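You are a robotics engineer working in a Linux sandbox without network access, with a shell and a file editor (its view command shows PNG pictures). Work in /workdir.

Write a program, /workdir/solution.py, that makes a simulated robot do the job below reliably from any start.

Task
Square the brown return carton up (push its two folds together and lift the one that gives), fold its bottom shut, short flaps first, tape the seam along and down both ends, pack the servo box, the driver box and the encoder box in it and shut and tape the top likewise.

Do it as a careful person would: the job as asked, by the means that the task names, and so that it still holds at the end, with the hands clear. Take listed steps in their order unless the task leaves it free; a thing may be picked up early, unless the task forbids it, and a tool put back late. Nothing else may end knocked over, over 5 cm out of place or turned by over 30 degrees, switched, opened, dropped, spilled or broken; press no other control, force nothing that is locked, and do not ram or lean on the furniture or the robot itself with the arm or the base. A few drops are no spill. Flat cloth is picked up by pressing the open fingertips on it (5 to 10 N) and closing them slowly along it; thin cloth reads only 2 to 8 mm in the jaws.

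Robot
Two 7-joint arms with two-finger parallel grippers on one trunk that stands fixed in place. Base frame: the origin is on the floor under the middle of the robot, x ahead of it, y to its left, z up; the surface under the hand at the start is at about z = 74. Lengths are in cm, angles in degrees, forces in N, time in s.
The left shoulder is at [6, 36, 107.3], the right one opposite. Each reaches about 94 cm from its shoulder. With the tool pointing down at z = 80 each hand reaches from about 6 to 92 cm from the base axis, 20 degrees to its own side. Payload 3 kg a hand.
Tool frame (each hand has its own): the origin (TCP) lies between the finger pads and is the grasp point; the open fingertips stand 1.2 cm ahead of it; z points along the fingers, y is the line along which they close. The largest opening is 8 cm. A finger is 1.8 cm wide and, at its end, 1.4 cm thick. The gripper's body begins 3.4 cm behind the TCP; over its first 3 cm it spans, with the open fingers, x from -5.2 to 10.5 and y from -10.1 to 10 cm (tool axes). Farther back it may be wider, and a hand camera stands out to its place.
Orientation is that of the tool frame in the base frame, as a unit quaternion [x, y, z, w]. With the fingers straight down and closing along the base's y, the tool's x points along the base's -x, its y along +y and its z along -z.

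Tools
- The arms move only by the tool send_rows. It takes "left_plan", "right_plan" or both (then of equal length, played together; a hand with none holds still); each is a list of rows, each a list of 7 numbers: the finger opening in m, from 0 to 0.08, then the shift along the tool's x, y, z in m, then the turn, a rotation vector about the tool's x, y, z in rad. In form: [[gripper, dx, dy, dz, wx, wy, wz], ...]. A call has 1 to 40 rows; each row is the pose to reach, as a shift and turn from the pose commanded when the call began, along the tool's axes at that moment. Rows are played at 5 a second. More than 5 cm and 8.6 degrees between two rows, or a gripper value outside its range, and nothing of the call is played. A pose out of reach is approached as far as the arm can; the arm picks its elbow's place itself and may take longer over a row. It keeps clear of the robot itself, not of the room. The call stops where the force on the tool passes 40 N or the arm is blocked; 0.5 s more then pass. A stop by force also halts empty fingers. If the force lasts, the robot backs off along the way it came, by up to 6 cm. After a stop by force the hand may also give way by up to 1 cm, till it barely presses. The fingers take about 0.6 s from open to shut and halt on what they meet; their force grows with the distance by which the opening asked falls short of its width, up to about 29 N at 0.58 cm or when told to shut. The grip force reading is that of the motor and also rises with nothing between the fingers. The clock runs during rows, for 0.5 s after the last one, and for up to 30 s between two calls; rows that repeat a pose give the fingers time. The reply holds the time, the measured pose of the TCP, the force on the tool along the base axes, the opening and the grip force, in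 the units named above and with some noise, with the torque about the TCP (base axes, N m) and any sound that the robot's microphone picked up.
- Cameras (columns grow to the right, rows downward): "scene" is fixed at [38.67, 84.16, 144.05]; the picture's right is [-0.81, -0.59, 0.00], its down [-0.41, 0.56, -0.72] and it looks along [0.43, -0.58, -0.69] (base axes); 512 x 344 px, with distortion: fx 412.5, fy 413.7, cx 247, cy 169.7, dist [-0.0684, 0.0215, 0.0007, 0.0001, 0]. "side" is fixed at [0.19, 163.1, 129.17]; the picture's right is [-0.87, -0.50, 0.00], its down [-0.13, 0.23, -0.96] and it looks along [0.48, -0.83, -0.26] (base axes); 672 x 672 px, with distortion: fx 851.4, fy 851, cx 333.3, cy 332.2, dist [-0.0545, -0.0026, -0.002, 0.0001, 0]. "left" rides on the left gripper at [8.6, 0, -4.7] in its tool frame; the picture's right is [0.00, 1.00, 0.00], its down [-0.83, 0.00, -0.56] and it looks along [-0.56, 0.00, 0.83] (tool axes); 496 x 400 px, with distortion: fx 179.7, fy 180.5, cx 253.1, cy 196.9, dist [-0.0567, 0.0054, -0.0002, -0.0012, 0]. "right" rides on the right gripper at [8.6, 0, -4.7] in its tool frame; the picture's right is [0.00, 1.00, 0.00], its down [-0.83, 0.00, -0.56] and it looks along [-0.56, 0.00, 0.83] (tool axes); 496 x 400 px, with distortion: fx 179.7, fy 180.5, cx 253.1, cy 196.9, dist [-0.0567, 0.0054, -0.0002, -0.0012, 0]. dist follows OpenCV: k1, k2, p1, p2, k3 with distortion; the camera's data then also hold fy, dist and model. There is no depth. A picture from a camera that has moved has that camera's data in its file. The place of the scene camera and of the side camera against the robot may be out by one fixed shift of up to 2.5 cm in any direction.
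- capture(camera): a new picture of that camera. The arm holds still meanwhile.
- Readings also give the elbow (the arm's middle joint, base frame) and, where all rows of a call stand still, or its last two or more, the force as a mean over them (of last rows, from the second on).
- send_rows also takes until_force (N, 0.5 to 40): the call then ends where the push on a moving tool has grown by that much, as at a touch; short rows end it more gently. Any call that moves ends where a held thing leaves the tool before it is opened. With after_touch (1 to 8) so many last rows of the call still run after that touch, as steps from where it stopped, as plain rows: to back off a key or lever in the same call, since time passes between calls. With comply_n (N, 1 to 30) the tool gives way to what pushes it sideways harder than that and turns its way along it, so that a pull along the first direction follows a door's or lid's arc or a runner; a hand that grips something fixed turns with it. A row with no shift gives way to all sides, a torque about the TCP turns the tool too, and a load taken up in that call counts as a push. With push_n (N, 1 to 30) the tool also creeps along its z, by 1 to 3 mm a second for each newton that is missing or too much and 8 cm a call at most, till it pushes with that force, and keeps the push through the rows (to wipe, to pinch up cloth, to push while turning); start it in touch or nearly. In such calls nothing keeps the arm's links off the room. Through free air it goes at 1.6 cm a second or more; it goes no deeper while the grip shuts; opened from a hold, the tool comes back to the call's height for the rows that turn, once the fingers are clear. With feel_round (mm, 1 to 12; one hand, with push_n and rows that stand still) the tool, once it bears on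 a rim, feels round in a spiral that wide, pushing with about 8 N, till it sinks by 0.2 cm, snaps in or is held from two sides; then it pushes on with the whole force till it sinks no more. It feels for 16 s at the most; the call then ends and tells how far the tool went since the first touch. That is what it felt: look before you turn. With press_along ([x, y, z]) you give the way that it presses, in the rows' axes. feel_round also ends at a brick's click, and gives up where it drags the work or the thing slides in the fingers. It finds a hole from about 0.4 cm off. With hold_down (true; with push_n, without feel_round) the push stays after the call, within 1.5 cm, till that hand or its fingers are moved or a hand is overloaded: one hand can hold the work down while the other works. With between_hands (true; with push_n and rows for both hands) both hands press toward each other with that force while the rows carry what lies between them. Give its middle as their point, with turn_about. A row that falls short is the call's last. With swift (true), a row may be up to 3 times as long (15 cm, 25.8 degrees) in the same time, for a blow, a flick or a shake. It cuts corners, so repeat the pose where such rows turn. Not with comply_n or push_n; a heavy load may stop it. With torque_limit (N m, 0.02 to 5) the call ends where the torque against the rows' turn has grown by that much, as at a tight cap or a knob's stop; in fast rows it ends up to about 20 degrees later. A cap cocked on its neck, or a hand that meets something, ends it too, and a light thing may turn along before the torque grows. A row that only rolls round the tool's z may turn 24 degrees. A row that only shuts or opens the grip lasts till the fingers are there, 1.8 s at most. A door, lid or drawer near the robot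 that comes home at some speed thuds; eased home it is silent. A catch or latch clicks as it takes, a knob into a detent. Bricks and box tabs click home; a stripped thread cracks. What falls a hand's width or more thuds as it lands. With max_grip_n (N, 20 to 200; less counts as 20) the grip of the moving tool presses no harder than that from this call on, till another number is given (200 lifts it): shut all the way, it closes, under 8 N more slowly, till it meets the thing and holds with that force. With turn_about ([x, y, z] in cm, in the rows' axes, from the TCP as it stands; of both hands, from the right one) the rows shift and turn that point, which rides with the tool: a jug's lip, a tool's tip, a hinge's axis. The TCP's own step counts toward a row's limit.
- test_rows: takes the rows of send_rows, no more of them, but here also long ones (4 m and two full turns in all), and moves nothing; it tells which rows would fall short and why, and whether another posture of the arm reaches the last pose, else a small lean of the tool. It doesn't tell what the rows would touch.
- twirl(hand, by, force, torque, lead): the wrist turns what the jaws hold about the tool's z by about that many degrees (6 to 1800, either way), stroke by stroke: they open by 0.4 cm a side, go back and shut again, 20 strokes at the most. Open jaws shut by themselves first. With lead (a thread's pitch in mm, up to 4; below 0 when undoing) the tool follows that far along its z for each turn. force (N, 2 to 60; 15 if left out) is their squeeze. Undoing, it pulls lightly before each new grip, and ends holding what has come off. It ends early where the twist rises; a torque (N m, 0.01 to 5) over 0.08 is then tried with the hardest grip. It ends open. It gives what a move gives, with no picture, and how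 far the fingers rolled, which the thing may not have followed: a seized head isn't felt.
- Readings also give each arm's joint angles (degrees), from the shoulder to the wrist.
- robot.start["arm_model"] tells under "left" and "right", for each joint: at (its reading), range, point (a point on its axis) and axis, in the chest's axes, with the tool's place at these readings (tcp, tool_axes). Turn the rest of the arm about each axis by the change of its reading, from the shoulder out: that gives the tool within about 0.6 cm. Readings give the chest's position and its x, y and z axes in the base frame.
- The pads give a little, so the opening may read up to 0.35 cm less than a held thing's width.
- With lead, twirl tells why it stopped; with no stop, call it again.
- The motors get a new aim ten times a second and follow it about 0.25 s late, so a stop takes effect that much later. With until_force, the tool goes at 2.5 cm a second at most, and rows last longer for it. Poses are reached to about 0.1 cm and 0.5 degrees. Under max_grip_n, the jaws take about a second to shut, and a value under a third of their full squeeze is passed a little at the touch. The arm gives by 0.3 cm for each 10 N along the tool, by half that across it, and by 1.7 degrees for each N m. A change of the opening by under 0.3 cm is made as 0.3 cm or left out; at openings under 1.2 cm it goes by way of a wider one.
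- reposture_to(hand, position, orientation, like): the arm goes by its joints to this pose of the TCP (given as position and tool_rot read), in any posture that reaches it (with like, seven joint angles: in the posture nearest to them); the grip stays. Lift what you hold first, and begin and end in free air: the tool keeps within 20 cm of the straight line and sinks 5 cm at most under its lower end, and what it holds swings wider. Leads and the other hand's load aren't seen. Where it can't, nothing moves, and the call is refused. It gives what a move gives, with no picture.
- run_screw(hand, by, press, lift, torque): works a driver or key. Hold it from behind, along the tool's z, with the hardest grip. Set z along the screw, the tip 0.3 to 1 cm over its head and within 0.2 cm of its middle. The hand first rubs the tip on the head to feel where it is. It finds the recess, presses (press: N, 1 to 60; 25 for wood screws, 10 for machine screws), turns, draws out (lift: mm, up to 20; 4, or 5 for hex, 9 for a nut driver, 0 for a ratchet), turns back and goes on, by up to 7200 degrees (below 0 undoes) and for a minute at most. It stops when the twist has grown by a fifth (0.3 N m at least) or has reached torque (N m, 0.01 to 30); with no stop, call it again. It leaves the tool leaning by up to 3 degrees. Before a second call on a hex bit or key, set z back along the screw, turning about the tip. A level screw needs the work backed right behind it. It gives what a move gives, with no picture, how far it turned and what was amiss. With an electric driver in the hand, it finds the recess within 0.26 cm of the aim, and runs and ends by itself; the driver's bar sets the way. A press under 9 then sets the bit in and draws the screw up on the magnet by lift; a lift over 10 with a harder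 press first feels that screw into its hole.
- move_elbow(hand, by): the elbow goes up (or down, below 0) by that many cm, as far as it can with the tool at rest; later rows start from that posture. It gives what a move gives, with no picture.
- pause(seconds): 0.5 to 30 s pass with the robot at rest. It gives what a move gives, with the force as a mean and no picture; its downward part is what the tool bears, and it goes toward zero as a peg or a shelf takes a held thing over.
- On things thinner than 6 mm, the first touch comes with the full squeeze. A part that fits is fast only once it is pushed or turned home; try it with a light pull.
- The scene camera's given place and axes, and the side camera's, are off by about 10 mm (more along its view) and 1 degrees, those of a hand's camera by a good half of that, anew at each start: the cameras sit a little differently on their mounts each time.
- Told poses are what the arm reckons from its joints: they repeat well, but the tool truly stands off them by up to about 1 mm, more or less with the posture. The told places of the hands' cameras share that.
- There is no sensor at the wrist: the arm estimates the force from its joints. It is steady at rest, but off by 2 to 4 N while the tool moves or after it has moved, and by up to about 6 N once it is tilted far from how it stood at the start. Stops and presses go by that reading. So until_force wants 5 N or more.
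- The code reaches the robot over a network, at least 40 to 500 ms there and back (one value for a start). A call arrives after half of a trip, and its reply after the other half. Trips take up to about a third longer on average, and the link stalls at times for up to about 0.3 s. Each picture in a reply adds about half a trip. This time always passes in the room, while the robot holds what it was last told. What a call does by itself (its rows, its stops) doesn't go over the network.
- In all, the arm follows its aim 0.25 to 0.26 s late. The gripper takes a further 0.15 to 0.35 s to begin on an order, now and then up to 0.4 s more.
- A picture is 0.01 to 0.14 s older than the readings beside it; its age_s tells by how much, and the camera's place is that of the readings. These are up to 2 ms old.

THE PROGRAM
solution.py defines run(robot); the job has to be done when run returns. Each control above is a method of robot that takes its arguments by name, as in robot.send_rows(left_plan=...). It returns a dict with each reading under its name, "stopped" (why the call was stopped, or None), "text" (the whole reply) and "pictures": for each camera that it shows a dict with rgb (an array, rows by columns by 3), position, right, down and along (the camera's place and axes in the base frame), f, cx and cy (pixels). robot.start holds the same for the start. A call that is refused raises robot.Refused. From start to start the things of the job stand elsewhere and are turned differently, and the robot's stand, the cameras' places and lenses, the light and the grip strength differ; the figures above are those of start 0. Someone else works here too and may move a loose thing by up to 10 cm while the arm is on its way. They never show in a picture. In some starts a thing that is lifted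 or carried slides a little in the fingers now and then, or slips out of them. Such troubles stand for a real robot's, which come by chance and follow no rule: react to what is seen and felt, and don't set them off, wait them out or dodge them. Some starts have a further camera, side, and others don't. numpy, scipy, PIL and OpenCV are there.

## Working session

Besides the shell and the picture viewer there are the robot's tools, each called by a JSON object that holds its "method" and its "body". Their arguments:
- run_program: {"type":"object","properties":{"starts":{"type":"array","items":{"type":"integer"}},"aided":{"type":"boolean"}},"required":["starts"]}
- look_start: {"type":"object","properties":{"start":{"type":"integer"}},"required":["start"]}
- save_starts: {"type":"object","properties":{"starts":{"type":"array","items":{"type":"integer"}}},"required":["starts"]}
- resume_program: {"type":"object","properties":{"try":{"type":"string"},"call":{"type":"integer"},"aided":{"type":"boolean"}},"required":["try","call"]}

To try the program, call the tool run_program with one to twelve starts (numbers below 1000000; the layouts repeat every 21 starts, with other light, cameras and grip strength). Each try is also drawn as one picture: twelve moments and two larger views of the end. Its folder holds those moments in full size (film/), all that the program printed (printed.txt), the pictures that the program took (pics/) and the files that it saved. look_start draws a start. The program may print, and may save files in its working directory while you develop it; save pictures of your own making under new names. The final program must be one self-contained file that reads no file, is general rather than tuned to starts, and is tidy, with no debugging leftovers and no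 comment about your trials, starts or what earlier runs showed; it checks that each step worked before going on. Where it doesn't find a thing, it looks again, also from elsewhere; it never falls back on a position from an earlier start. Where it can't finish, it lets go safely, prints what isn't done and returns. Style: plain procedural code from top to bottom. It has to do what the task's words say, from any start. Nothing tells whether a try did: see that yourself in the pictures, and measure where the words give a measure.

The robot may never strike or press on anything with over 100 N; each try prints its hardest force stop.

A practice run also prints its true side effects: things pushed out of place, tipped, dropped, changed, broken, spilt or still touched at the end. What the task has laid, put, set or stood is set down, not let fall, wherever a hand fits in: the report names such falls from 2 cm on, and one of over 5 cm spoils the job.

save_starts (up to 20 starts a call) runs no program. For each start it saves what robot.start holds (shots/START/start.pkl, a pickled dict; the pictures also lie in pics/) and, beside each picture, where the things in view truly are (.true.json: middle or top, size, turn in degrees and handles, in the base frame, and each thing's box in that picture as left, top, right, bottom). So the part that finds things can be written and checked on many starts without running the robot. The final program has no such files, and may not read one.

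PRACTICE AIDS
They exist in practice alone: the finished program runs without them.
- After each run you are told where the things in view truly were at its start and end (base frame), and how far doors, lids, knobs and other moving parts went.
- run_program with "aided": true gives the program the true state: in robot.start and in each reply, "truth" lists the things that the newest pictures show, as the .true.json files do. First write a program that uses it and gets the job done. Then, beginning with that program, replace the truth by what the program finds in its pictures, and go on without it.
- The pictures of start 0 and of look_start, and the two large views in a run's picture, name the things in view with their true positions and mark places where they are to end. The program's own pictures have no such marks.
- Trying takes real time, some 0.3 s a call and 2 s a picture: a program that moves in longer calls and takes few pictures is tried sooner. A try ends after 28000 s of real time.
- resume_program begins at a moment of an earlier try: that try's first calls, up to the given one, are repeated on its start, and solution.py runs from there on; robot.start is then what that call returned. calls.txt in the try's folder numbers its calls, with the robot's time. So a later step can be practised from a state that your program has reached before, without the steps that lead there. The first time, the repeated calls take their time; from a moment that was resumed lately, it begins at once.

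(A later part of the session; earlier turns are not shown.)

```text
truly, at the start (base frame, cm): brown return carton middle [72.3, 36.0, 74.2], turned -90.0 degrees; servo box middle [71.1, 73.2, 76.1], turned -125.0 degrees; brown return carton inside top [68.3, 36.0, 81.3], turned -90.0 degrees; driver box middle [70.1, 57.4, 75.5], turned 20.0 degrees; encoder box middle [64.6, -15.7, 75.7], turned -48.0 degrees; brown return carton right bottom flap middle [64.5, 19.0, 74.4], turned to -0.0 degrees (shut 90.0, open 0.0); brown return carton back bottom flap middle [64.2, 22.0, 75.1], turned to 0.0 degrees (shut 90.0, open 0.0); brown return carton right wall middle [72.3, 19.0, 74.4], turned to 2.0 degrees (shut 90.0, open 0.0); brown return carton back wall middle [72.3, 22.0, 75.1], turned to 178.0 degrees (shut 90.0, open 0.0); red tape gun middle [75.2, 2.4, 76.9], turned 2.0 degrees; brown return carton left bottom flap middle [64.5, 39.0, 74.8], turned to 0.0 degrees (shut 90.0, open 0.0); brown return carton front bottom flap middle [64.2, 36.0, 74.2], turned to 0.0 degrees (shut 90.0, open 0.0); brown return carton right top flap middle [80.0, 19.0, 74.4], turned to -0.0 degrees (shut 90.0, open 0.0); brown return carton back top flap middle [80.4, 22.0, 75.1], turned to 0.0 degrees (shut 90.0, open 0.0); brown return carton left wall middle [72.3, 39.0, 74.8], turned to 2.0 degrees (shut 90.0, open 0.0); brown return carton front top flap middle [80.4, 36.0, 74.2], turned to 0.0 degrees (shut 90.0, open 0.0)
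truly, at the end (base frame, cm): brown return carton middle [70.4, 24.1, 78.7], turned -92.0 degrees; servo box middle [63.9, 31.4, 76.8], turned 178.0 degrees; brown return carton inside top [63.2, 24.3, 74.8], turned -92.0 degrees; driver box middle [63.7, 18.4, 76.2], turned 178.0 degrees; encoder box middle [63.6, 23.8, 76.1], turned -3.0 degrees; brown return carton left top flap middle [63.4, 31.0, 82.9], turned to 90.0 degrees (shut 90.0, open 0.0); brown return carton left wall middle [63.6, 34.6, 78.7], turned to 90.8 degrees (shut 90.0, open 0.0); brown return carton back top flap middle [59.6, 24.7, 83.3], turned to 90.3 degrees (shut 90.0, open 0.0); brown return carton front top flap middle [66.8, 24.2, 83.3], turned to 90.3 degrees (shut 90.0, open 0.0); brown return carton back wall middle [56.1, 24.8, 78.7], turned to 89.2 degrees (shut 90.0, open 0.0); brown return carton left bottom flap middle [63.4, 31.0, 74.5], turned to 89.7 degrees (shut 90.0, open 0.0); brown return carton right top flap middle [63.1, 17.8, 82.9], turned to 90.0 degrees (shut 90.0, open 0.0); brown return carton back bottom flap middle [59.6, 24.7, 74.2], turned to 90.1 degrees (shut 90.0, open 0.0); brown return carton front bottom flap middle [66.8, 24.2, 74.2], turned to 90.0 degrees (shut 90.0, open 0.0); brown return carton right wall middle [62.9, 14.2, 78.7], turned to 90.8 degrees (shut 90.0, open 0.0); brown return carton right bottom flap middle [63.1, 17.8, 74.5], turned to 89.7 degrees (shut 90.0, open 0.0)
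truly, parts that move: brown return carton right bottom flap turns from 90 (shut) to 0 (open) degrees: -0 at the start, -0 to 161.1 on the way, 89.7 at the end; brown return carton back bottom flap turns from 90 (shut) to 0 (open) degrees: 0 at the start, 0 to 90.6 on the way, 90.1 at the end; brown return carton right wall turns from 90 (shut) to 0 (open) degrees: 2 at the start, 2 to 135 on the way, 90.8 at the end; brown return carton back wall turns from 90 (shut) to 0 (open) degrees: 178 at the start, 45 to 178 on the way, 89.2 at the end; brown return carton left bottom flap turns from 90 (shut) to 0 (open) degrees: 0 at the start, 0 to 156.2 on the way, 89.7 at the end; brown return carton front bottom flap turns from 90 (shut) to 0 (open) degrees: 0 at the start, 0 to 90.6 on the way, 90 at the end; brown return carton right top flap turns from 90 (shut) to 0 (open) degrees: -0 at the start, -140.9 to 129.8 on the way, 90 at the end; brown return carton back top flap turns from 90 (shut) to 0 (open) degrees: 0 at the start, -104.4 to 90.3 on the way, 90.3 at the end
DONE

start 190: the program ran to its end; ended at 1116 s after 458 calls; force stops 0; side effects: none; picture: runs/095_start190/film.png
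truly, at the start (base frame, cm): brown return carton middle [70.4, 29.5, 74.2], turned -63.0 degrees; servo box middle [86.6, 49.8, 76.1], turned -163.0 degrees; brown return carton inside top [66.8, 27.7, 81.3], turned -63.0 degrees; driver box middle [71.5, 61.8, 75.5], turned -99.0 degrees; encoder box middle [79.6, -26.6, 75.7], turned -167.0 degrees; brown return carton left bottom flap middle [62.1, 28.6, 74.8], turned to 0.0 degrees (shut 90.0, open 0.0); brown return carton left wall middle [69.0, 32.2, 74.8], turned to 2.0 degrees (shut 90.0, open 0.0); brown return carton front bottom flap middle [63.1, 25.8, 74.2], turned to 0.0 degrees (shut 90.0, open 0.0); brown return carton left top flap middle [75.9, 35.7, 74.8], turned to 0.0 degrees (shut 90.0, open 0.0); brown return carton front top flap middle [77.6, 33.2, 74.2], turned to 0.0 degrees (shut 90.0, open 0.0)
truly, at the end (base frame, cm): brown return carton middle [75.3, 17.3, 78.7], turned -92.0 degrees; servo box middle [68.4, 23.4, 76.8], turned -1.0 degrees; brown return carton inside top [68.1, 17.6, 74.8], turned -92.0 degrees; driver box middle [68.5, 11.4, 76.2], turned 177.0 degrees; encoder box middle [68.6, 16.7, 76.2], turned -2.0 degrees; brown return carton left top flap middle [68.3, 24.2, 82.9], turned to 89.8 degrees (shut 90.0, open 0.0); brown return carton left wall middle [68.4, 27.8, 78.7], turned to 90.2 degrees (shut 90.0, open 0.0); brown return carton back top flap middle [64.5, 17.8, 83.3], turned to 90.2 degrees (shut 90.0, open 0.0); brown return carton front top flap middle [71.7, 17.5, 83.3], turned to 90.2 degrees (shut 90.0, open 0.0); brown return carton back wall middle [60.9, 17.9, 78.7], turned to 89.8 degrees (shut 90.0, open 0.0); brown return carton left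 bottom flap middle [68.3, 24.2, 74.5], turned to 89.7 degrees (shut 90.0, open 0.0); red tape gun middle [78.7, -5.6, 76.9], turned -3.0 degrees; brown return carton back bottom flap middle [64.5, 17.8, 74.2], turned to 90.0 degrees (shut 90.0, open 0.0); brown return carton right top flap middle [67.9, 11.0, 82.9], turned to 89.9 degrees (shut 90.0, open 0.0); brown return carton right wall middle [67.7, 7.4, 78.7], turned to 90.2 degrees (shut 90.0, open 0.0); brown return carton front bottom flap middle [71.7, 17.5, 74.2], turned to 90.0 degrees (shut 90.0, open 0.0)
truly, parts that move: brown return carton left bottom flap turns from 90 (shut) to 0 (open) degrees: 0 at the start, 0 to 159.5 on the way, 89.7 at the end; brown return carton left wall turns from 90 (shut) to 0 (open) degrees: 2 at the start, 2 to 135 on the way, 90.2 at the end; brown return carton front bottom flap turns from 90 (shut) to 0 (open) degrees: 0 at the start, 0 to 90.2 on the way, 90 at the end; brown return carton left top flap turns from 90 (shut) to 0 (open) degrees: 0 at the start, -137.1 to 123.1 on the way, 89.8 at the end; brown return carton front top flap turns from 90 (shut) to 0 (open) degrees: 0 at the start, -94.5 to 90.2 on the way, 90.2 at the end; brown return carton right bottom flap turns from 90 (shut) to 0 (open) degrees: -0 at the start, -0 to 154.1 on the way, 89.7 at the end; brown return carton back bottom flap turns from 90 (shut) to 0 (open) degrees: 0 at the start, 0 to 90.1 on the way, 90 at the end; brown return carton back wall turns from 90 (shut) to 0 (open) degrees: 178 at the start, 45 to 178 on the way, 89.8 at the end
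DONE

start 192: the program ran to its end; ended at 1287 s after 484 calls; force stops 0; side effects: none; picture: runs/095_start192/film.png
truly, at the start (base frame, cm): brown return carton middle [76.4, 31.4, 74.2], turned -100.0 degrees; servo box middle [84.7, 63.9, 76.1], turned -99.0 degrees; brown return carton inside top [72.5, 32.0, 81.3], turned -100.0 degrees; driver box middle [65.4, 50.7, 75.5], turned 36.0 degrees; encoder box middle [81.4, -23.3, 75.7], turned -162.0 degrees; red tape gun middle [76.4, -4.1, 76.9], turned 18.0 degrees; brown return carton right bottom flap middle [65.9, 15.9, 74.4], turned to -0.0 degrees (shut 90.0, open 0.0); brown return carton back bottom flap middle [66.0, 18.9, 75.1], turned to 0.0 degrees (shut 90.0, open 0.0); brown return carton left bottom flap middle [69.2, 35.6, 74.8], turned to 0.0 degrees (shut 90.0, open 0.0); brown return carton right wall middle [73.5, 14.6, 74.4], turned to 2.0 degrees (shut 90.0, open 0.0); brown return carton front bottom flap middle [68.3, 32.7, 74.2], turned to 0.0 degrees (shut 90.0, open 0.0); brown return carton back wall middle [74.0, 17.6, 75.1], turned to 178.0 degrees (shut 90.0, open 0.0); brown return carton left wall middle [76.9, 34.4, 74.8], turned to 2.0 degrees (shut 90.0, open 0.0); brown return carton back top flap middle [82.1, 16.2, 75.1], turned to 0.0 degrees (shut 90.0, open 0.0)
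truly, at the end (base frame, cm): brown return carton middle [70.4, 17.9, 78.7], turned -91.0 degrees; servo box middle [63.7, 24.4, 76.8], turned 178.0 degrees; brown return carton inside top [63.2, 18.0, 74.8], turned -91.0 degrees; driver box middle [63.5, 11.8, 76.2], turned 178.0 degrees; encoder box middle [63.2, 17.1, 76.2], turned -2.0 degrees; brown return carton left top flap middle [63.3, 24.7, 82.9], turned to 90.0 degrees (shut 90.0, open 0.0); brown return carton left wall middle [63.4, 28.2, 78.7], turned to 90.0 degrees (shut 90.0, open 0.0); brown return carton back top flap middle [59.6, 18.1, 83.3], turned to 90.3 degrees (shut 90.0, open 0.0); brown return carton front top flap middle [66.8, 18.0, 83.3], turned to 90.3 degrees (shut 90.0, open 0.0); brown return carton left bottom flap middle [63.3, 24.7, 74.5], turned to 89.7 degrees (shut 90.0, open 0.0); brown return carton back wall middle [56.0, 18.2, 78.7], turned to 90.0 degrees (shut 90.0, open 0.0); red tape gun middle [76.0, -4.4, 76.9], turned 19.0 degrees; brown return carton right top flap middle [63.1, 11.4, 82.9], turned to 90.0 degrees (shut 90.0, open 0.0); brown return carton back bottom flap middle [59.6, 18.1, 74.2], turned to 90.0 degrees (shut 90.0, open 0.0); brown return carton right wall middle [63.0, 7.9, 78.7], turned to 90.0 degrees (shut 90.0, open 0.0); brown return carton front bottom flap middle [66.8, 18.0, 74.2], turned to 90.0 degrees (shut 90.0, open 0.0)
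truly, parts that move: brown return carton right bottom flap turns from 90 (shut) to 0 (open) degrees: -0 at the start, -0 to 156.8 on the way, 89.7 at the end; brown return carton back bottom flap turns from 90 (shut) to 0 (open) degrees: 0 at the start, 0 to 90.7 on the way, 90 at the end; brown return carton left bottom flap turns from 90 (shut) to 0 (open) degrees: 0 at the start, 0 to 158.1 on the way, 89.7 at the end; brown return carton right wall turns from 90 (shut) to 0 (open) degrees: 2 at the start, 2 to 135 on the way, 90 at the end; brown return carton front bottom flap turns from 90 (shut) to 0 (open) degrees: 0 at the start, 0 to 90.9 on the way, 90 at the end; brown return carton back wall turns from 90 (shut) to 0 (open) degrees: 178 at the start, 45 to 178 on the way, 90 at the end; brown return carton left wall turns from 90 (shut) to 0 (open) degrees: 2 at the start, 2 to 135 on the way, 90 at the end; brown return carton back top flap turns from 90 (shut) to 0 (open) degrees: 0 at the start, -100.8 to 90.4 on the way, 90.3 at the end
DONE

start 196: the program ran to its end; ended at 483 s after 157 calls; force stops 1, the hardest at 40 N; side effects: none; picture: runs/095_start196/film.png
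truly, at the start (base frame, cm): brown return carton middle [73.1, 33.3, 74.2], turned -113.0 degrees; servo box middle [63.8, 52.3, 76.1], turned 94.0 degrees; brown return carton inside top [69.5, 34.9, 81.3], turned -113.0 degrees; driver box middle [78.9, 62.4, 75.5], turned 155.0 degrees; encoder box middle [80.3, -22.4, 75.7], turned -132.0 degrees; red tape gun middle [72.2, -3.5, 76.9], turned -1.0 degrees; brown return carton left bottom flap middle [67.2, 39.1, 74.8], turned to 0.0 degrees (shut 90.0, open 0.0); brown return carton right top flap middle [73.6, 14.6, 74.4], turned to -0.0 degrees (shut 90.0, open 0.0); brown return carton front bottom flap middle [65.7, 36.5, 74.2], turned to 0.0 degrees (shut 90.0, open 0.0); brown return carton right wall middle [66.4, 17.6, 74.4], turned to 2.0 degrees (shut 90.0, open 0.0); brown return carton back top flap middle [75.1, 17.2, 75.1], turned to 0.0 degrees (shut 90.0, open 0.0); brown return carton back wall middle [67.6, 20.4, 75.1], turned to 178.0 degrees (shut 90.0, open 0.0); brown return carton right bottom flap middle [59.3, 20.7, 74.4], turned to -0.0 degrees (shut 90.0, open 0.0); brown return carton back bottom flap middle [60.1, 23.6, 75.1], turned to 0.0 degrees (shut 90.0, open 0.0); brown return carton left wall middle [74.3, 36.1, 74.8], turned to 2.0 degrees (shut 90.0, open 0.0); brown return carton front top flap middle [80.6, 30.1, 74.2], turned to 0.0 degrees (shut 90.0, open 0.0)
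truly, at the end (base frame, cm): brown return carton middle [63.4, 31.3, 84.1], turned -89.0 degrees; servo box middle [62.3, 58.0, 76.1], turned -180.0 degrees; brown return carton inside top [59.6, 24.2, 85.5], turned -89.0 degrees; driver box middle [78.9, 62.4, 75.5], turned 155.0 degrees; encoder box middle [60.6, -18.6, 75.7], turned 180.0 degrees; brown return carton left bottom flap middle [55.8, 25.9, 94.2], turned to 0.1 degrees (shut 90.0, open 0.0); brown return carton left wall middle [63.5, 26.1, 94.2], turned to 78.9 degrees (shut 90.0, open 0.0); brown return carton left top flap middle [71.3, 26.3, 94.2], turned to 0.0 degrees (shut 90.0, open 0.0); brown return carton front bottom flap middle [55.3, 31.1, 84.1], turned to 0.0 degrees (shut 90.0, open 0.0); brown return carton back bottom flap middle [55.6, 16.8, 84.2], turned to 0.0 degrees (shut 90.0, open 0.0); brown return carton front top flap middle [71.5, 31.5, 84.1], turned to 0.1 degrees (shut 90.0, open 0.0); brown return carton back wall middle [63.7, 17.0, 84.2], turned to 101.1 degrees (shut 90.0, open 0.0); brown return carton back top flap middle [71.9, 17.2, 84.2], turned to 0.0 degrees (shut 90.0, open 0.0); brown return carton right bottom flap middle [55.9, 22.1, 74.2], turned to 0.1 degrees (shut 90.0, open 0.0); brown return carton right wall middle [63.6, 22.2, 74.2], turned to 78.9 degrees (shut 90.0, open 0.0); brown return carton right top flap middle [71.4, 22.4, 74.2], turned to 0.5 degrees (shut 90.0, open 0.0)
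truly, parts that move: brown return carton left bottom flap turns from 90 (shut) to 0 (open) degrees: 0 at the start, 0 to 0.1 on the way, 0.1 at the end; brown return carton right top flap turns from 90 (shut) to 0 (open) degrees: -0 at the start, -0 to 0.5 on the way, 0.5 at the end; brown return carton front bottom flap turns from 90 (shut) to 0 (open) degrees: 0 at the start, 0 to 0 on the way, 0 at the end; brown return carton right wall turns from 90 (shut) to 0 (open) degrees: 2 at the start, 2 to 135 on the way, 78.9 at the end; brown return carton back top flap turns from 90 (shut) to 0 (open) degrees: 0 at the start, 0 to 0 on the way, 0 at the end; brown return carton back wall turns from 90 (shut) to 0 (open) degrees: 178 at the start, 45 to 178 on the way, 101.1 at the end; brown return carton right bottom flap turns from 90 (shut) to 0 (open) degrees: -0 at the start, -0 to 0.1 on the way, 0.1 at the end; brown return carton back bottom flap turns from 90 (shut) to 0 (open) degrees: 0 at the start, 0 to 0 on the way, 0 at the end
While 5: 112 stopped in row 36 (right hand): the force on the tool passed its limit
While 5: 124 the carton was not found
While 5: 135 the carton was not found
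While 5: 146 the carton was not found
While 5: the carton was not found

start 197: the program ran to its end; ended at 1306 s after 476 calls; force stops 0; side effects: none; picture: runs/095_start197/film.png
truly, at the start (base frame, cm): brown return carton middle [73.6, 28.4, 74.2], turned -85.0 degrees; servo box middle [75.4, 51.1, 76.1], turned -178.0 degrees; brown return carton inside top [69.6, 28.1, 81.3], turned -85.0 degrees; driver box middle [82.7, 69.5, 75.5], turned -10.0 degrees; encoder box middle [69.9, -24.6, 75.7], turned -20.0 degrees; brown return carton back bottom flap middle [66.6, 13.8, 75.1], turned to 0.0 degrees (shut 90.0, open 0.0); brown return carton right bottom flap middle [67.2, 10.8, 74.4], turned to -0.0 degrees (shut 90.0, open 0.0); brown return carton back wall middle [74.7, 14.4, 75.1], turned to 178.0 degrees (shut 90.0, open 0.0); brown return carton front bottom flap middle [65.5, 27.7, 74.2], turned to 0.0 degrees (shut 90.0, open 0.0); red tape gun middle [77.8, -3.0, 76.9], turned -13.0 degrees; brown return carton left bottom flap middle [65.6, 30.8, 74.8], turned to 0.0 degrees (shut 90.0, open 0.0); brown return carton back top flap middle [82.8, 15.1, 75.1], turned to 0.0 degrees (shut 90.0, open 0.0); brown return carton left wall middle [73.4, 31.4, 74.8], turned to 2.0 degrees (shut 90.0, open 0.0)
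truly, at the end (base frame, cm): brown return carton middle [75.3, 18.7, 78.7], turned -93.0 degrees; servo box middle [68.8, 25.5, 76.8], turned -2.0 degrees; brown return carton inside top [68.1, 19.0, 74.8], turned -93.0 degrees; driver box middle [67.6, 13.0, 76.2], turned 175.0 degrees; encoder box middle [68.6, 18.5, 76.1], turned 178.0 degrees; brown return carton left top flap middle [68.4, 25.7, 82.9], turned to 90.0 degrees (shut 90.0, open 0.0); brown return carton left wall middle [68.6, 29.2, 78.7], turned to 90.4 degrees (shut 90.0, open 0.0); brown return carton back top flap middle [64.5, 19.3, 83.3], turned to 90.3 degrees (shut 90.0, open 0.0); brown return carton front top flap middle [71.7, 18.8, 83.3], turned to 90.3 degrees (shut 90.0, open 0.0); brown return carton back wall middle [60.9, 19.4, 78.7], turned to 89.6 degrees (shut 90.0, open 0.0); brown return carton left bottom flap middle [68.4, 25.7, 74.5], turned to 89.7 degrees (shut 90.0, open 0.0); brown return carton right top flap middle [67.9, 12.4, 82.9], turned to 90.0 degrees (shut 90.0, open 0.0); brown return carton back bottom flap middle [64.5, 19.3, 74.2], turned to 90.0 degrees (shut 90.0, open 0.0); red tape gun middle [78.1, -3.1, 76.9], turned -13.0 degrees; brown return carton front bottom flap middle [71.7, 18.8, 74.2], turned to 90.0 degrees (shut 90.0, open 0.0); brown return carton right wall middle [67.6, 8.9, 78.7], turned to 90.4 degrees (shut 90.0, open 0.0)
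truly, parts that move: brown return carton back bottom flap turns from 90 (shut) to 0 (open) degrees: 0 at the start, 0 to 90.7 on the way, 90 at the end; brown return carton right bottom flap turns from 90 (shut) to 0 (open) degrees: -0 at the start, -0 to 168.1 on the way, 89.7 at the end; brown return carton back wall turns from 90 (shut) to 0 (open) degrees: 178 at the start, 45 to 178 on the way, 89.6 at the end; brown return carton front bottom flap turns from 90 (shut) to 0 (open) degrees: 0 at the start, 0 to 90.8 on the way, 90 at the end; brown return carton left bottom flap turns from 90 (shut) to 0 (open) degrees: 0 at the start, 0 to 155.8 on the way, 89.7 at the end; brown return carton back top flap turns from 90 (shut) to 0 (open) degrees: 0 at the start, -100.9 to 90.3 on the way, 90.3 at the end; brown return carton left wall turns from 90 (shut) to 0 (open) degrees: 2 at the start, 2 to 135 on the way, 90.4 at the end; brown return carton left top flap turns from 90 (shut) to 0 (open) degrees: 0 at the start, -134.4 to 122.7 on the way, 90 at the end
While 7: 122 the short flaps did not stay in
While 7: 136 the short flaps did not stay in
While 7: 149 the short flaps did not stay in
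DONE

start 199: the program ran to its end; ended at 1159 s after 438 calls; force stops 0; side effects: none; picture: runs/095_start199/film.png
truly, at the start (base frame, cm): brown return carton middle [65.0, 32.2, 74.2], turned -67.0 degrees; servo box middle [68.6, 51.1, 76.1], turned -60.0 degrees; brown return carton inside top [61.3, 30.6, 81.3], turned -67.0 degrees; driver box middle [80.0, 57.3, 75.5], turned -145.0 degrees; encoder box middle [81.4, -21.1, 75.7], turned -47.0 degrees; red tape gun middle [78.8, -2.1, 76.9], turned 8.0 degrees; brown return carton left bottom flap middle [56.7, 31.9, 74.8], turned to 0.0 degrees (shut 90.0, open 0.0); brown return carton left wall middle [63.8, 34.9, 74.8], turned to 2.0 degrees (shut 90.0, open 0.0); brown return carton back bottom flap middle [63.0, 16.1, 75.1], turned to 0.0 degrees (shut 90.0, open 0.0); brown return carton front bottom flap middle [57.5, 29.0, 74.2], turned to 0.0 degrees (shut 90.0, open 0.0); brown return carton left top flap middle [70.9, 38.0, 74.8], turned to 0.0 degrees (shut 90.0, open 0.0); brown return carton back wall middle [70.5, 19.3, 75.1], turned to 178.0 degrees (shut 90.0, open 0.0); brown return carton front top flap middle [72.4, 35.4, 74.2], turned to 0.0 degrees (shut 90.0, open 0.0); brown return carton back top flap middle [78.0, 22.5, 75.1], turned to 0.0 degrees (shut 90.0, open 0.0)
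truly, at the end (base frame, cm): brown return carton middle [70.7, 19.8, 78.7], turned -92.0 degrees; servo box middle [64.4, 26.7, 76.8], turned 178.0 degrees; brown return carton inside top [63.5, 20.1, 74.8], turned -92.0 degrees; driver box middle [64.0, 13.9, 76.2], turned 172.0 degrees; encoder box middle [64.1, 19.8, 76.1], turned -2.0 degrees; brown return carton left top flap middle [63.7, 26.8, 82.9], turned to 90.0 degrees (shut 90.0, open 0.0); brown return carton left wall middle [63.9, 30.3, 78.7], turned to 90.7 degrees (shut 90.0, open 0.0); brown return carton back top flap middle [59.9, 20.4, 83.3], turned to 90.2 degrees (shut 90.0, open 0.0); brown return carton front top flap middle [67.1, 19.9, 83.3], turned to 90.3 degrees (shut 90.0, open 0.0); brown return carton left bottom flap middle [63.7, 26.8, 74.5], turned to 89.7 degrees (shut 90.0, open 0.0); brown return carton back wall middle [56.4, 20.5, 78.7], turned to 89.3 degrees (shut 90.0, open 0.0); brown return carton right top flap middle [63.4, 13.5, 82.9], turned to 90.0 degrees (shut 90.0, open 0.0); brown return carton back bottom flap middle [59.9, 20.4, 74.2], turned to 90.0 degrees (shut 90.0, open 0.0); brown return carton front bottom flap middle [67.1, 19.9, 74.2], turned to 90.0 degrees (shut 90.0, open 0.0); red tape gun middle [79.1, -2.0, 76.9], turned 7.0 degrees; brown return carton right wall middle [63.2, 10.0, 78.7], turned to 90.7 degrees (shut 90.0, open 0.0)
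truly, parts that move: brown return carton left bottom flap turns from 90 (shut) to 0 (open) degrees: 0 at the start, 0 to 160.4 on the way, 89.7 at the end; brown return carton left wall turns from 90 (shut) to 0 (open) degrees: 2 at the start, 2 to 135 on the way, 90.7 at the end; brown return carton back bottom flap turns from 90 (shut) to 0 (open) degrees: 0 at the start, 0 to 90.7 on the way, 90 at the end; brown return carton front bottom flap turns from 90 (shut) to 0 (open) degrees: 0 at the start, 0 to 90.6 on the way, 90 at the end; brown return carton left top flap turns from 90 (shut) to 0 (open) degrees: 0 at the start, -141.5 to 122.9 on the way, 90 at the end; brown return carton back wall turns from 90 (shut) to 0 (open) degrees: 178 at the start, 45 to 178 on the way, 89.3 at the end; brown return carton front top flap turns from 90 (shut) to 0 (open) degrees: 0 at the start, -100.2 to 90.3 on the way, 90.3 at the end; brown return carton back top flap turns from 90 (shut) to 0 (open) degrees: 0 at the start, -109.5 to 90.2 on the way, 90.2 at the end
DONE
```

```bash
cd /workdir; dev/sm 095 | cut -c1-190; awk '/^#### 5/,/^124 /' runs/095_start196/log.txt | grep -v survey | cut -c1-210 | tail -42
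```

```text
095_start180 17 t=1224 penc65 slide 0.2 slides 4 grip 29.9
  E@5   found flat carton [63.64 18.  ] -90 s0.79 err [ -7.88 -10.1 ] -9.7
  T@7 call 120: 7 122 the short flaps did not stay in
095_start181 17 t=1173 bot45 slide 0.3 slides 5 grip 44.4
  E@8   carton bottom [68.64 20.13] 111 sh-7 s0.45 [] err [-0.67 -0.48] -7.0 true [96, 94, 90, 90]
095_start182 17 t=1188 penc57 slide 0.3 slides 4 grip 27.5
  E@5   carton open [68.33 17.45] 89 sh-66 s0.66 [] err [0.14 0.62] 0.4
095_start183 17 t=1234 tap64 slide 0.2 slides 4 grip 36.5
  E@5   carton open [63.92 18.11] 90 sh-65 s0.60 [] err [0.01 0.77] -1.2
  E@5   carton open [63.98 18.21] 90 sh0 s0.64 [] err [-0.02  0.64] -0.2
  E@6   carton bottom [63.37 18.67] 90 sh-0 s0.57 [ 3 -2  0 -1] err [-0.02  0.65] -0.5 true [0, 0, 0, 0]
  E@7   carton bottom [63.43 19.2 ] 90 sh-1 s0.53 [118  84   1  -2] err [0.15 0.69] -0.9 true [97, 95, 0, 0]
  E@14   found inside encoder box [ 63.5  15.4 356.4] s0.84 err [-0.07  0.11] -3.6
095_start184 17 t=1165  slide 0.3 slides 4 grip 32.1
  T@7 call 136: 7 138 the short flaps did not stay in
095_start185 17 t=1129 bot51 slide 0.2 slides 4 grip 26.4
  E@5   carton open [63.48 18.05] 90 sh-66 s0.60 [] err [0.2  0.63] 0.7
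  T@12 call 247: 12 247 the servo box slipped out of the fingers
095_start186 17 t=1062  slide 0.3 slides 4 grip 28.2
095_start190 17 t=1116  slide 0.2 slides 5 grip 36.1
095_start192 17 t=1286 enc57 penc48 bot49 slide 1.0 slides 6 grip 23.3
  E@5   found flat carton [75.3  23.81] -100 s0.80 err [ 0.12 -0.69] 0.3
  E@5   found flat carton [64.96 18.57] -96 s0.77 err [ 0.09 -0.67] -0.1
  E@5   found flat carton [63.42 17.98] -91 s0.76 err [ 0.14 -0.62] -0.2
095_start196 5 t=153 ope28 slide 0.3 slides 0 grip 39.9
  T@5 call 112: 5 112 stopped in row 36 (right hand): the force on the tool passed its limit at 40 N (the readings are
  E@5   carton open [64.14 21.87] 91 sh-29 s0.32 [] err [ 0.72 -8.08] -0.3
  E@5   carton open [64.64 12.09] 92 sh-92 s0.38 [] err [  1.21 -17.87] 1.3
  E@5   carton open [64.09 19.59] 91 sh5 s0.32 [] err [  0.67 -10.36] 0.4
  E@5   carton open [63.63 23.52] 91 sh-17 s0.30 [] err [ 0.21 -6.43] 0.3
  E@5   carton open [64.19 11.48] 92 sh-90 s0.30 [] err [  0.77 -18.47] 1.1
  E@5   carton open [64.16 11.44] 92 sh-90 s0.30 [] err [  0.73 -18.51] 0.9
  E@5   carton open [64.19 11.82] 91 sh-93 s0.44 [] err [  0.77 -18.14] 0.0
  E@5   carton open [64.25 19.4 ] 91 sh-21 s0.33 [] err [  0.83 -10.55] 0.4
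  E@5   carton open [64.19 11.82] 91 sh-93 s0.44 [] err [  0.77 -18.13] 0.0
095_start197 17 t=1306 bot51 pdri57 slide 0.3 slides 4 grip 23.5
  T@7 call 120: 7 122 the short flaps did not stay in
  T@7 call 134: 7 136 the short flaps did not stay in
  T@7 call 147: 7 149 the short flaps did not stay in
095_start199 17 t=1158 bot51 top48 slide 0.2 slides 4 grip 43.8
   carton open [64.09 21.61] 91 sh-28 s0.29 [] err [ 0.67 -8.34] 0.5
   carton open [64.13 21.87] 90 sh-30 s0.28 [] err [ 0.71 -8.09] -0.6
   carton open [63.86 12.37] 90 sh-72 s0.28 [] err [  0.44 -17.59] -1.1
130 carton_views:756 L49.3,28.2,105.6 F1,-1,-2 R56.3,2.1,105.6 F-1,-0,0 |   
   carton open [63.62 23.52] 91 sh-17 s0.30 [] err [ 0.2  -6.43] 0.4
   carton open [63.62 23.52] 91 sh-17 s0.30 [] err [ 0.19 -6.43] 0.4
   carton open [64.09 11.36] 92 sh-90 s0.31 [] err [  0.67 -18.59] 0.6
133 carton_views:756 L56.3,33.8,105.6 F1,-2,-1 R49.4,7.8,105.6 F-1,-1,0 |   
   carton open [64.31 11.97] 91 sh-96 s0.34 [] err [  0.89 -17.98] 0.5
   carton open [64.35 11.87] 93 sh-92 s0.36 [] err [  0.93 -18.08] 1.6
   carton open [64.31 11.97] 91 sh-96 s0.35 [] err [  0.89 -17.98] 0.5
TROUBLE 5 135 the carton was not found
136 rest:249 L58.0,46.0,106.1 F-1,-3,-0 |   
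137 rest:249 R57.8,-25.0,106.0 F-2,-1,1 |   
138 carton_views:756 L52.4,31.4,105.6 F1,-2,-0 R52.5,4.5,105.5 F-2,-1,1 |   
   carton open [64.13 21.9 ] 91 sh-30 s0.29 [] err [ 0.71 -8.05] -0.4
   carton open [63.83 12.41] 90 sh-71 s0.31 [] err [  0.4  -17.55] -1.1
   carton open [64.13 21.89] 91 sh-30 s0.29 [] err [ 0.71 -8.06] -0.4
141 carton_views:756 L49.3,28.2,105.6 F0,-2,-1 R56.2,2.2,105.6 F0,-0,0 |   
   carton open [63.61 23.51] 91 sh-17 s0.31 [] err [ 0.19 -6.44] 0.3
   carton open [63.61 23.51] 91 sh-17 s0.31 [] err [ 0.19 -6.44] 0.3
   carton open [63.61 23.51] 91 sh-17 s0.31 [] err [ 0.19 -6.44] 0.3
144 carton_views:756 L56.2,33.8,105.5 F2,-2,-1 R49.3,7.8,105.6 F-0,-2,1 |   
   carton open [64.16 11.79] 91 sh-93 s0.44 [] err [  0.74 -18.16] 0.3
   carton open [64.16 11.76] 91 sh-93 s0.44 [] err [  0.73 -18.2 ] 0.2
   carton open [64.16 11.81] 91 sh-93 s0.44 [] err [  0.74 -18.15] 0.3
TROUBLE 5 146 the carton was not found
147 rest:249 L58.0,46.0,106.1 F-1,-3,-0 |   
148 rest:249 R57.9,-24.9,105.9 F-1,-2,-0 |   
149 carton_views:756 L52.4,31.5,105.6 F2,-1,0 R52.4,4.5,105.6 F-1,-1,1 |   
   carton open [63.87 19.61] 92 sh5 s0.29 [] err [  0.44 -10.34] 1.1
   carton open [64.66 12.06] 92 sh-93 s0.29 [] err [  1.23 -17.89] 1.3
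   carton open [63.99 19.56] 91 sh4 s0.30 [] err [  0.56 -10.39] 0.5
152 carton_views:756 L49.3,28.2,105.6 F-0,-2,-2 R56.3,2.2,105.6 F-1,-0,1 |   
   carton open [63.59 23.51] 91 sh-17 s0.32 [] err [ 0.17 -6.44] 0.5
   carton open [64.56 11.62] 93 sh-92 s0.33 [] err [  1.13 -18.33] 2.3
   carton open [63.59 23.51] 91 sh-17 s0.32 [] err [ 0.17 -6.44] 0.5
155 carton_views:756 L56.3,33.8,105.5 F0,-1,-1 R49.3,7.9,105.6 F-0,-2,-0 |   
   carton open [64.29 11.98] 92 sh-96 s0.31 [] err [  0.87 -17.97] 0.6
   carton open [64.29 11.98] 92 sh-96 s0.31 [] err [  0.87 -17.97] 0.6
   carton open [64.29 11.98] 92 sh-96 s0.31 [] err [  0.87 -17.97] 0.6
TROUBLE 5 157 the carton was not found
```

```bash
cd /workdir; for s in 197 180 184; do echo == $s; awk '/^#### 7/,/^#### 8/' runs/095_start$s/log.txt | grep -v "rest\|carton_views" | cut -c1-190 | head -32; done; echo == 185; awk '/^#### 12/,/^#### 13/' runs/095_start185/log.txt | grep -v survey | cut -c1-250 | head -30;  grep -n "passed its limit" runs/095_start185/log.txt | cut -c1-200
```

```text
== 197
#### 7 standing it bottom up t=265
115 fold_short_flaps:1322 L68.0,36.5,93.7 F-5,-2,-2 q-26,24,23 R68.8,-0.1,93.7 F-0,0,-1 |   
116 fold_short_flaps:1323 L68.0,31.0,87.9 F-2,-4,-1 R68.6,5.3,88.0 F2,5,-1 | C61.0,18.3,85.6_y-89_t90 lb=152 lw=90 rb=160  
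117 fold_short_flaps:1325 | C61.0,18.3,85.6_y-90_t90  
118 fold_short_flaps:1326 L68.1,30.5,92.2 F-1,-2,-2 q-23,25,25 R68.6,5.8,92.2 F2,1,-3 | C61.0,18.3,85.6_y-89_t90 lb=91 rb=97  
119 fold_short_flaps:1327 L68.1,30.6,100.1 F-3,-0,-4 q-24,18,26 R68.7,5.8,100.1 F1,-0,-1 |   
   carton bottom [68.54 18.36] 90 sh0 s0.54 [106   5   2  -3] err [ 0.36 -0.08] -0.9 true [91, 97, 0, 0]
TROUBLE 7 122 the short flaps did not stay in
124 place_elbow:237 L58.0,46.0,106.0 F-1,-0,-1 R57.7,4.4,110.4 F0,-2,-3 q15,10,23 |   
   carton bottom [68.54 18.33] 90 sh0 s0.55 [111  11   3  -3] err [ 0.36 -0.11] -1.0 true [91, 97, 0, 0]
   carton bottom [68.54 18.33] 90 sh0 s0.55 [111  11   3  -3] err [ 0.36 -0.11] -1.0 true [91, 97, 0, 0]
   carton bottom [68.54 18.33] 90 sh0 s0.55 [111  11   3  -3] err [ 0.36 -0.11] -1.0 true [91, 97, 0, 0]
129 fold_short_flaps:1322 L68.6,35.5,93.6 F-1,1,-1 R68.5,1.1,93.5 F2,-1,1 |   
130 fold_short_flaps:1323 L68.6,31.4,87.9 F-2,-4,-2 R68.5,5.2,87.9 F-1,3,-2 | C61.0,18.5,85.7_y-89_t90 lb=155 lw=89 rb=166  
131 fold_short_flaps:1325 | C61.0,18.5,85.6_y-89_t90  
132 fold_short_flaps:1326 L68.5,30.7,92.2 F-2,-1,-2 R68.5,5.9,92.2 F-0,1,-2 | lb=94 rb=101  
133 fold_short_flaps:1327 L68.6,30.7,100.2 F-0,-2,-2 R68.6,5.9,100.2 F0,0,-3 |   
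   carton bottom [68.52 18.35] 90 sh2 s0.53 [86 11  3 -3] err [ 0.33 -0.11] -1.0 true [94, 101, 0, 0]
TROUBLE 7 136 the short flaps did not stay in
   carton bottom [68.52 18.33] 90 sh1 s0.55 [88 11  2 -3] err [ 0.33 -0.13] -0.9 true [94, 101, 0, 0]
   carton bottom [68.52 18.33] 90 sh1 s0.55 [88 11  2 -3] err [ 0.33 -0.13] -0.9 true [94, 101, 0, 0]
   carton bottom [68.52 18.33] 90 sh1 s0.55 [88 11  2 -3] err [ 0.33 -0.13] -0.9 true [94, 101, 0, 0]
142 fold_short_flaps:1322 L68.5,35.5,93.5 F-3,-1,-2 R68.5,1.0,93.6 F1,0,-0 |   
143 fold_short_flaps:1323 L68.5,31.4,87.9 F-3,-4,1 R68.5,5.1,88.0 F0,3,-2 | C61.0,18.6,85.6_y-89_t90 lb=155 rb=168  
144 fold_short_flaps:1325 |   
145 fold_short_flaps:1326 L68.4,30.6,92.2 F-1,-1,-2 R68.5,5.9,92.2 F1,2,-2 | C61.0,18.4,85.6_y-89_t90 lb=94 rb=102  
146 fold_short_flaps:1327 L68.4,30.6,100.2 F-1,-0,0 R68.5,5.9,100.3 F1,0,-0 |   
   carton bottom [68.51 18.33] 90 sh2 s0.53 [86 11  3 -3] err [ 0.33 -0.02] -0.7 true [94, 102, 0, 0]
TROUBLE 7 149 the short flaps did not stay in
   carton bottom [68.52 18.37] 90 sh1 s0.54 [89 11  2 -3] err [0.34 0.02] -0.8 true [94, 102, 0, 0]
   carton bottom [68.52 18.37] 90 sh1 s0.54 [89 11  2 -3] err [0.34 0.02] -0.8 true [94, 102, 0, 0]
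   carton bottom [68.52 18.37] 90 sh1 s0.54 [89 11  2 -3] err [0.34 0.02] -0.8 true [94, 102, 0, 0]
== 180
#### 7 standing it bottom up t=271
115 fold_short_flaps:1322 L63.4,36.0,93.6 F-1,1,0 q-31,17,28 R63.6,-0.1,93.6 F1,-1,0 |   
116 fold_short_flaps:1323 L63.4,30.9,88.0 F-1,-4,1 R63.6,5.0,88.1 F3,5,4 | C56.1,18.0,85.6_y-90_t90 lb=157 rb=158  
117 fold_short_flaps:1325 | lb=158  
118 fold_short_flaps:1326 L63.5,30.3,92.2 F-2,1,1 q-26,19,28 R63.6,5.6,92.2 F2,-1,0 | C56.2,18.0,85.6_y-90_t90 lb=95 rb=96  
119 fold_short_flaps:1327 L63.5,30.4,100.2 F-1,1,0 q-26,11,28 R63.6,5.6,100.1 F2,-0,1 |   
   carton bottom [63.57 18.04] 90 sh0 s0.62 [116   5   2  -2] err [0.19 0.11] 0.4 true [95, 96, 0, 0]
TROUBLE 7 122 the short flaps did not stay in
124 place_elbow:237 L58.0,46.0,106.0 F0,2,2 R52.6,4.4,110.4 F2,1,2 q19,2,21 |   
   carton bottom [63.56 18.05] 90 sh1 s0.62 [115   5   2  -2] err [0.18 0.12] 0.3 true [95, 96, 0, 0]
   carton bottom [63.56 18.05] 90 sh1 s0.62 [115   5   2  -2] err [0.18 0.12] 0.3 true [95, 96, 0, 0]
   carton bottom [63.56 18.05] 90 sh1 s0.62 [115   5   2  -2] err [0.18 0.12] 0.3 true [95, 96, 0, 0]
129 fold_short_flaps:1322 L63.5,35.6,93.7 F-3,2,4 R63.6,0.4,93.5 F2,-1,3 |   
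130 fold_short_flaps:1323 L63.6,31.1,88.0 F-1,-2,2 R63.6,4.9,87.9 F1,1,3 | C56.2,18.1,85.6_y-90_t90 lb=161 rb=162  
131 fold_short_flaps:1325 |   
132 fold_short_flaps:1326 L63.5,30.4,92.3 F0,0,-0 R63.6,5.7,92.1 F1,-0,0 | C56.2,18.0,85.6_y-89_t90 lb=98 lw=89 rb=99  
133 fold_short_flaps:1327 L63.6,30.4,100.2 F-2,1,-1 R63.6,5.7,100.1 F-0,-1,3 |   
   carton bottom [63.59 18.08] 91 sh1 s0.57 [85 84  2 -3] err [0.21 0.04] -0.2 true [98, 99, 0, 0]
137 fold_long_flaps_together:1343 L73.6,18.3,96.4 F-1,1,2 q-3,35,22 R53.0,18.0,95.8 F-1,0,2 |   
138 fold_long_flaps_together:1344 L68.5,18.3,95.2 F9,1,4 q-5,34,24 R58.4,18.1,94.9 F-7,0,3 | C56.6,18.1,85.7_y-89_t90 bb=43 bt=2 fb=38 rb=98  
139 fold_long_flaps_together:1345 L67.0,18.3,92.3 F1,3,9 q-4,40,24 R60.2,18.2,92.5 F-2,1,12 | C56.8,18.1,85.6_y-89_t90 bb=83 fb=80  
140 fold_long_flaps_together:1346 L69.3,18.3,95.9 F1,-0,1 q-5,32,24 R57.4,18.0,95.4 F1,1,4 | C56.9,17.9,85.6_y-89_t90 bb=41 fb=40  
141 fold_long_flaps_together:1347 L69.4,18.2,101.8 F0,2,-0 q-5,29,25 R57.5,18.0,101.4 F-0,-0,2 |   
   carton bottom [64.21 18.01] 91 sh-1 s0.58 [85 89 43 31] err [0.13 0.1 ] 0.2 true [98, 98, 41, 40]
#### 8 folding its bottom shut t=394
== 184
#### 7 standing it bottom up t=291
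131 fold_short_flaps:1322 L63.7,36.1,93.7 F-1,1,1 R63.6,-0.3,93.7 F-2,-1,2 |   
132 fold_short_flaps:1323 L63.6,30.8,88.0 F-1,-5,1 R63.6,5.0,88.0 F-1,7,1 | lb=157 lw=89 rb=156  
133 fold_short_flaps:1325 | rb=157  
134 fold_short_flaps:1326 L63.6,30.3,92.2 F-1,-1,-1 R63.6,5.6,92.2 F-2,2,-0 | C56.2,18.1,85.6_y-90_t90 lb=95 rb=94  
135 fold_short_flaps:1327 L63.7,30.3,100.2 F0,-0,-1 R63.6,5.6,100.2 F-1,1,-1 |   
   carton bottom [63.49 17.92] 90 sh0 s0.60 [121  12   2  -3] err [ 0.11 -0.06] -0.5 true [95, 94, 0, 0]
TROUBLE 7 138 the short flaps did not stay in
   carton bottom [63.54 17.94] 90 sh1 s0.58 [83 12  2 -3] err [ 0.16 -0.04] -0.4 true [95, 94, 0, 0]
   carton bottom [63.54 17.94] 90 sh1 s0.58 [83 12  2 -3] err [ 0.16 -0.04] -0.4 true [95, 94, 0, 0]
   carton bottom [63.54 17.94] 90 sh1 s0.58 [83 12  2 -3] err [ 0.16 -0.04] -0.4 true [95, 94, 0, 0]
144 fold_short_flaps:1322 L63.7,35.1,93.5 F-1,0,1 R63.5,0.7,93.5 F1,2,-0 |   
145 fold_short_flaps:1323 L63.6,31.1,87.9 F-0,-3,1 R63.4,4.8,87.9 F-1,5,3 | lb=160 rb=163  
146 fold_short_flaps:1325 |   
147 fold_short_flaps:1326 L63.6,30.3,92.3 F-1,2,1 R63.4,5.6,92.2 F-2,3,-1 | lb=97 rb=99  
148 fold_short_flaps:1327 L63.6,30.3,100.2 F-2,2,0 R63.4,5.5,100.2 F-2,0,-2 |   
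   carton bottom [63.53 17.92] 90 sh1 s0.55 [84 83  2 -3] err [ 0.15 -0.03] -0.2 true [97, 99, 0, 0]
152 fold_long_flaps_together:1343 L73.7,18.0,96.4 F-1,1,2 q-2,35,22 R52.8,18.0,95.7 F-2,2,1 |   
153 fold_long_flaps_together:1344 L68.7,18.0,95.2 F6,2,2 q-4,33,24 R58.4,18.2,94.7 F-9,3,-0 | C56.5,18.2,85.7_y-90_t90 bb=41 bt=2 fb=39 lw=88  
154 fold_long_flaps_together:1345 L67.1,18.0,92.3 F1,1,6 q-3,40,24 R60.1,18.2,92.3 F-4,5,7 | C56.8,18.2,85.6_y-90_t90 bb=82 bt=3 fb=83  
155 fold_long_flaps_together:1346 L69.5,18.0,95.8 F-1,-0,-0 q-4,32,24 R57.4,17.9,95.2 F-0,3,1 | C56.8,18.0,85.6_y-90_t90 bb=41 fb=41 lw=89  
156 fold_long_flaps_together:1347 L69.5,18.0,101.8 F-1,1,-0 q-4,29,25 R57.5,17.9,101.2 F-2,3,-0 |   
   carton bottom [63.93 17.84] 89 sh-1 s0.62 [89 80 43 41] err [-0.05 -0.  ] -1.3 true [97, 99, 41, 41]
#### 8 folding its bottom shut t=408
== 185
#### 12 opening its top t=598
237 rest_both:255 L58.0,46.0,106.0 F1,-0,1 q-48,-3,36 R58.0,-25.0,106.1 F-1,2,1 |   
238 place_elbow:237 L58.0,46.0,106.0 F-0,-2,0 R58.0,-25.0,106.1 F-0,2,2 |   
239 look_down:671 L61.1,70.7,89.4 F-1,-0,1 |   
241 look_down:671 L61.3,70.4,89.3 F-2,-3,0 |   
   found servo box [61.61 70.69] 102 s0.87 err [ 0.01 -0.01] 0.1
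243 pick_up:839 L61.8,70.5,83.4 F-1,-2,0 o7.38 |   
   pre servo box s0.87
245 pick_up:842 L61.7,70.5,78.4 F-0,-1,-0 o7.38 |   
246 shut_jaws:833 L61.7,70.5,78.4 F0,-1,-1 o5.14 | [servo_61.7,70.7,76.1_y102_t0]  stopped in row 1 (left hand): the force on the tool passed its limit at 40 N (the readings are from after the stop); the commanded pose is now the measured one
   grip left 10.7
247 pack:1006 L61.6,70.5,79.6 F-0,-3,3 o3.04 | [servo_62.5,70.9,76.1_y102_t0]  
TROUBLE 12 247 the servo box slipped out of the fingers
248 shut_jaws:833 L61.7,70.5,79.6 F2,-1,0 o0.00 |   stopped in row 2 (left hand): the force on the tool passed its limit at 40 N (the readings are from after the stop); the commanded pose is now the measured one
   grip left 8.7
249 rest:249 L58.1,46.0,106.0 F-1,-1,-1 | bb=90 bt=-54 ft=-51 lb=92 lw=91  
250 rest:249 |   
251 carton_views:756 L52.0,28.4,104.0 F-1,-3,-1 R52.8,1.7,104.1 F-2,2,1 q10,3,29 | fb=90 rb=91  
   carton top [63.24 15.17] 91 sh-0 s0.65 [-70 -66 -48 -53] err [ 0.02 -0.08] 0.1 true [-72, -72, -51, -54]
254 rest_both:255 L58.1,46.0,105.9 F0,-2,0 R58.0,-25.1,105.9 F-0,3,3 |   
273 rest_both:255 L58.0,46.0,106.0 F-1,-1,-1 q12,-3,-22 R57.9,-24.9,106.0 F1,3,2 q-22,-2,34 |   
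274 place_elbow:237 L58.0,46.0,106.0 F-0,-1,-0 R58.0,-24.9,106.0 F1,2,1 q-22,-2,34 |   
275 place_elbow:237 L58.0,46.0,106.0 F-0,-2,-1 R58.0,-24.9,106.0 F0,2,2 |   
276 rest_both:255 |   
277 look_down:671 L62.2,71.0,89.4 F-0,-2,-2 |   
279 look_down:671 L62.1,70.6,89.5 F-1,-1,1 |   
   found servo box [62.51 70.92] 102 s0.89 err [0.01 0.02] 0.4
281 pick_up:839 L62.6,70.7,83.3 F-2,-1,1 o7.38 |   
   pre servo box s0.90
283 pick_up:842 L62.6,70.7,78.3 F0,-2,2 o7.38 |   
226:246 shut_jaws:833 L61.7,70.5,78.4 F0,-1,-1 o5.14 | [servo_61.7,70.7,76.1_y102_t0]  stopped in row 1 (left hand): the force on the tool passed its limit at 40 N (the readings are from after the sto
230:248 shut_jaws:833 L61.7,70.5,79.6 F2,-1,0 o0.00 |   stopped in row 2 (left hand): the force on the tool passed its limit at 40 N (the readings are from after the stop); the commanded pose is now t
```

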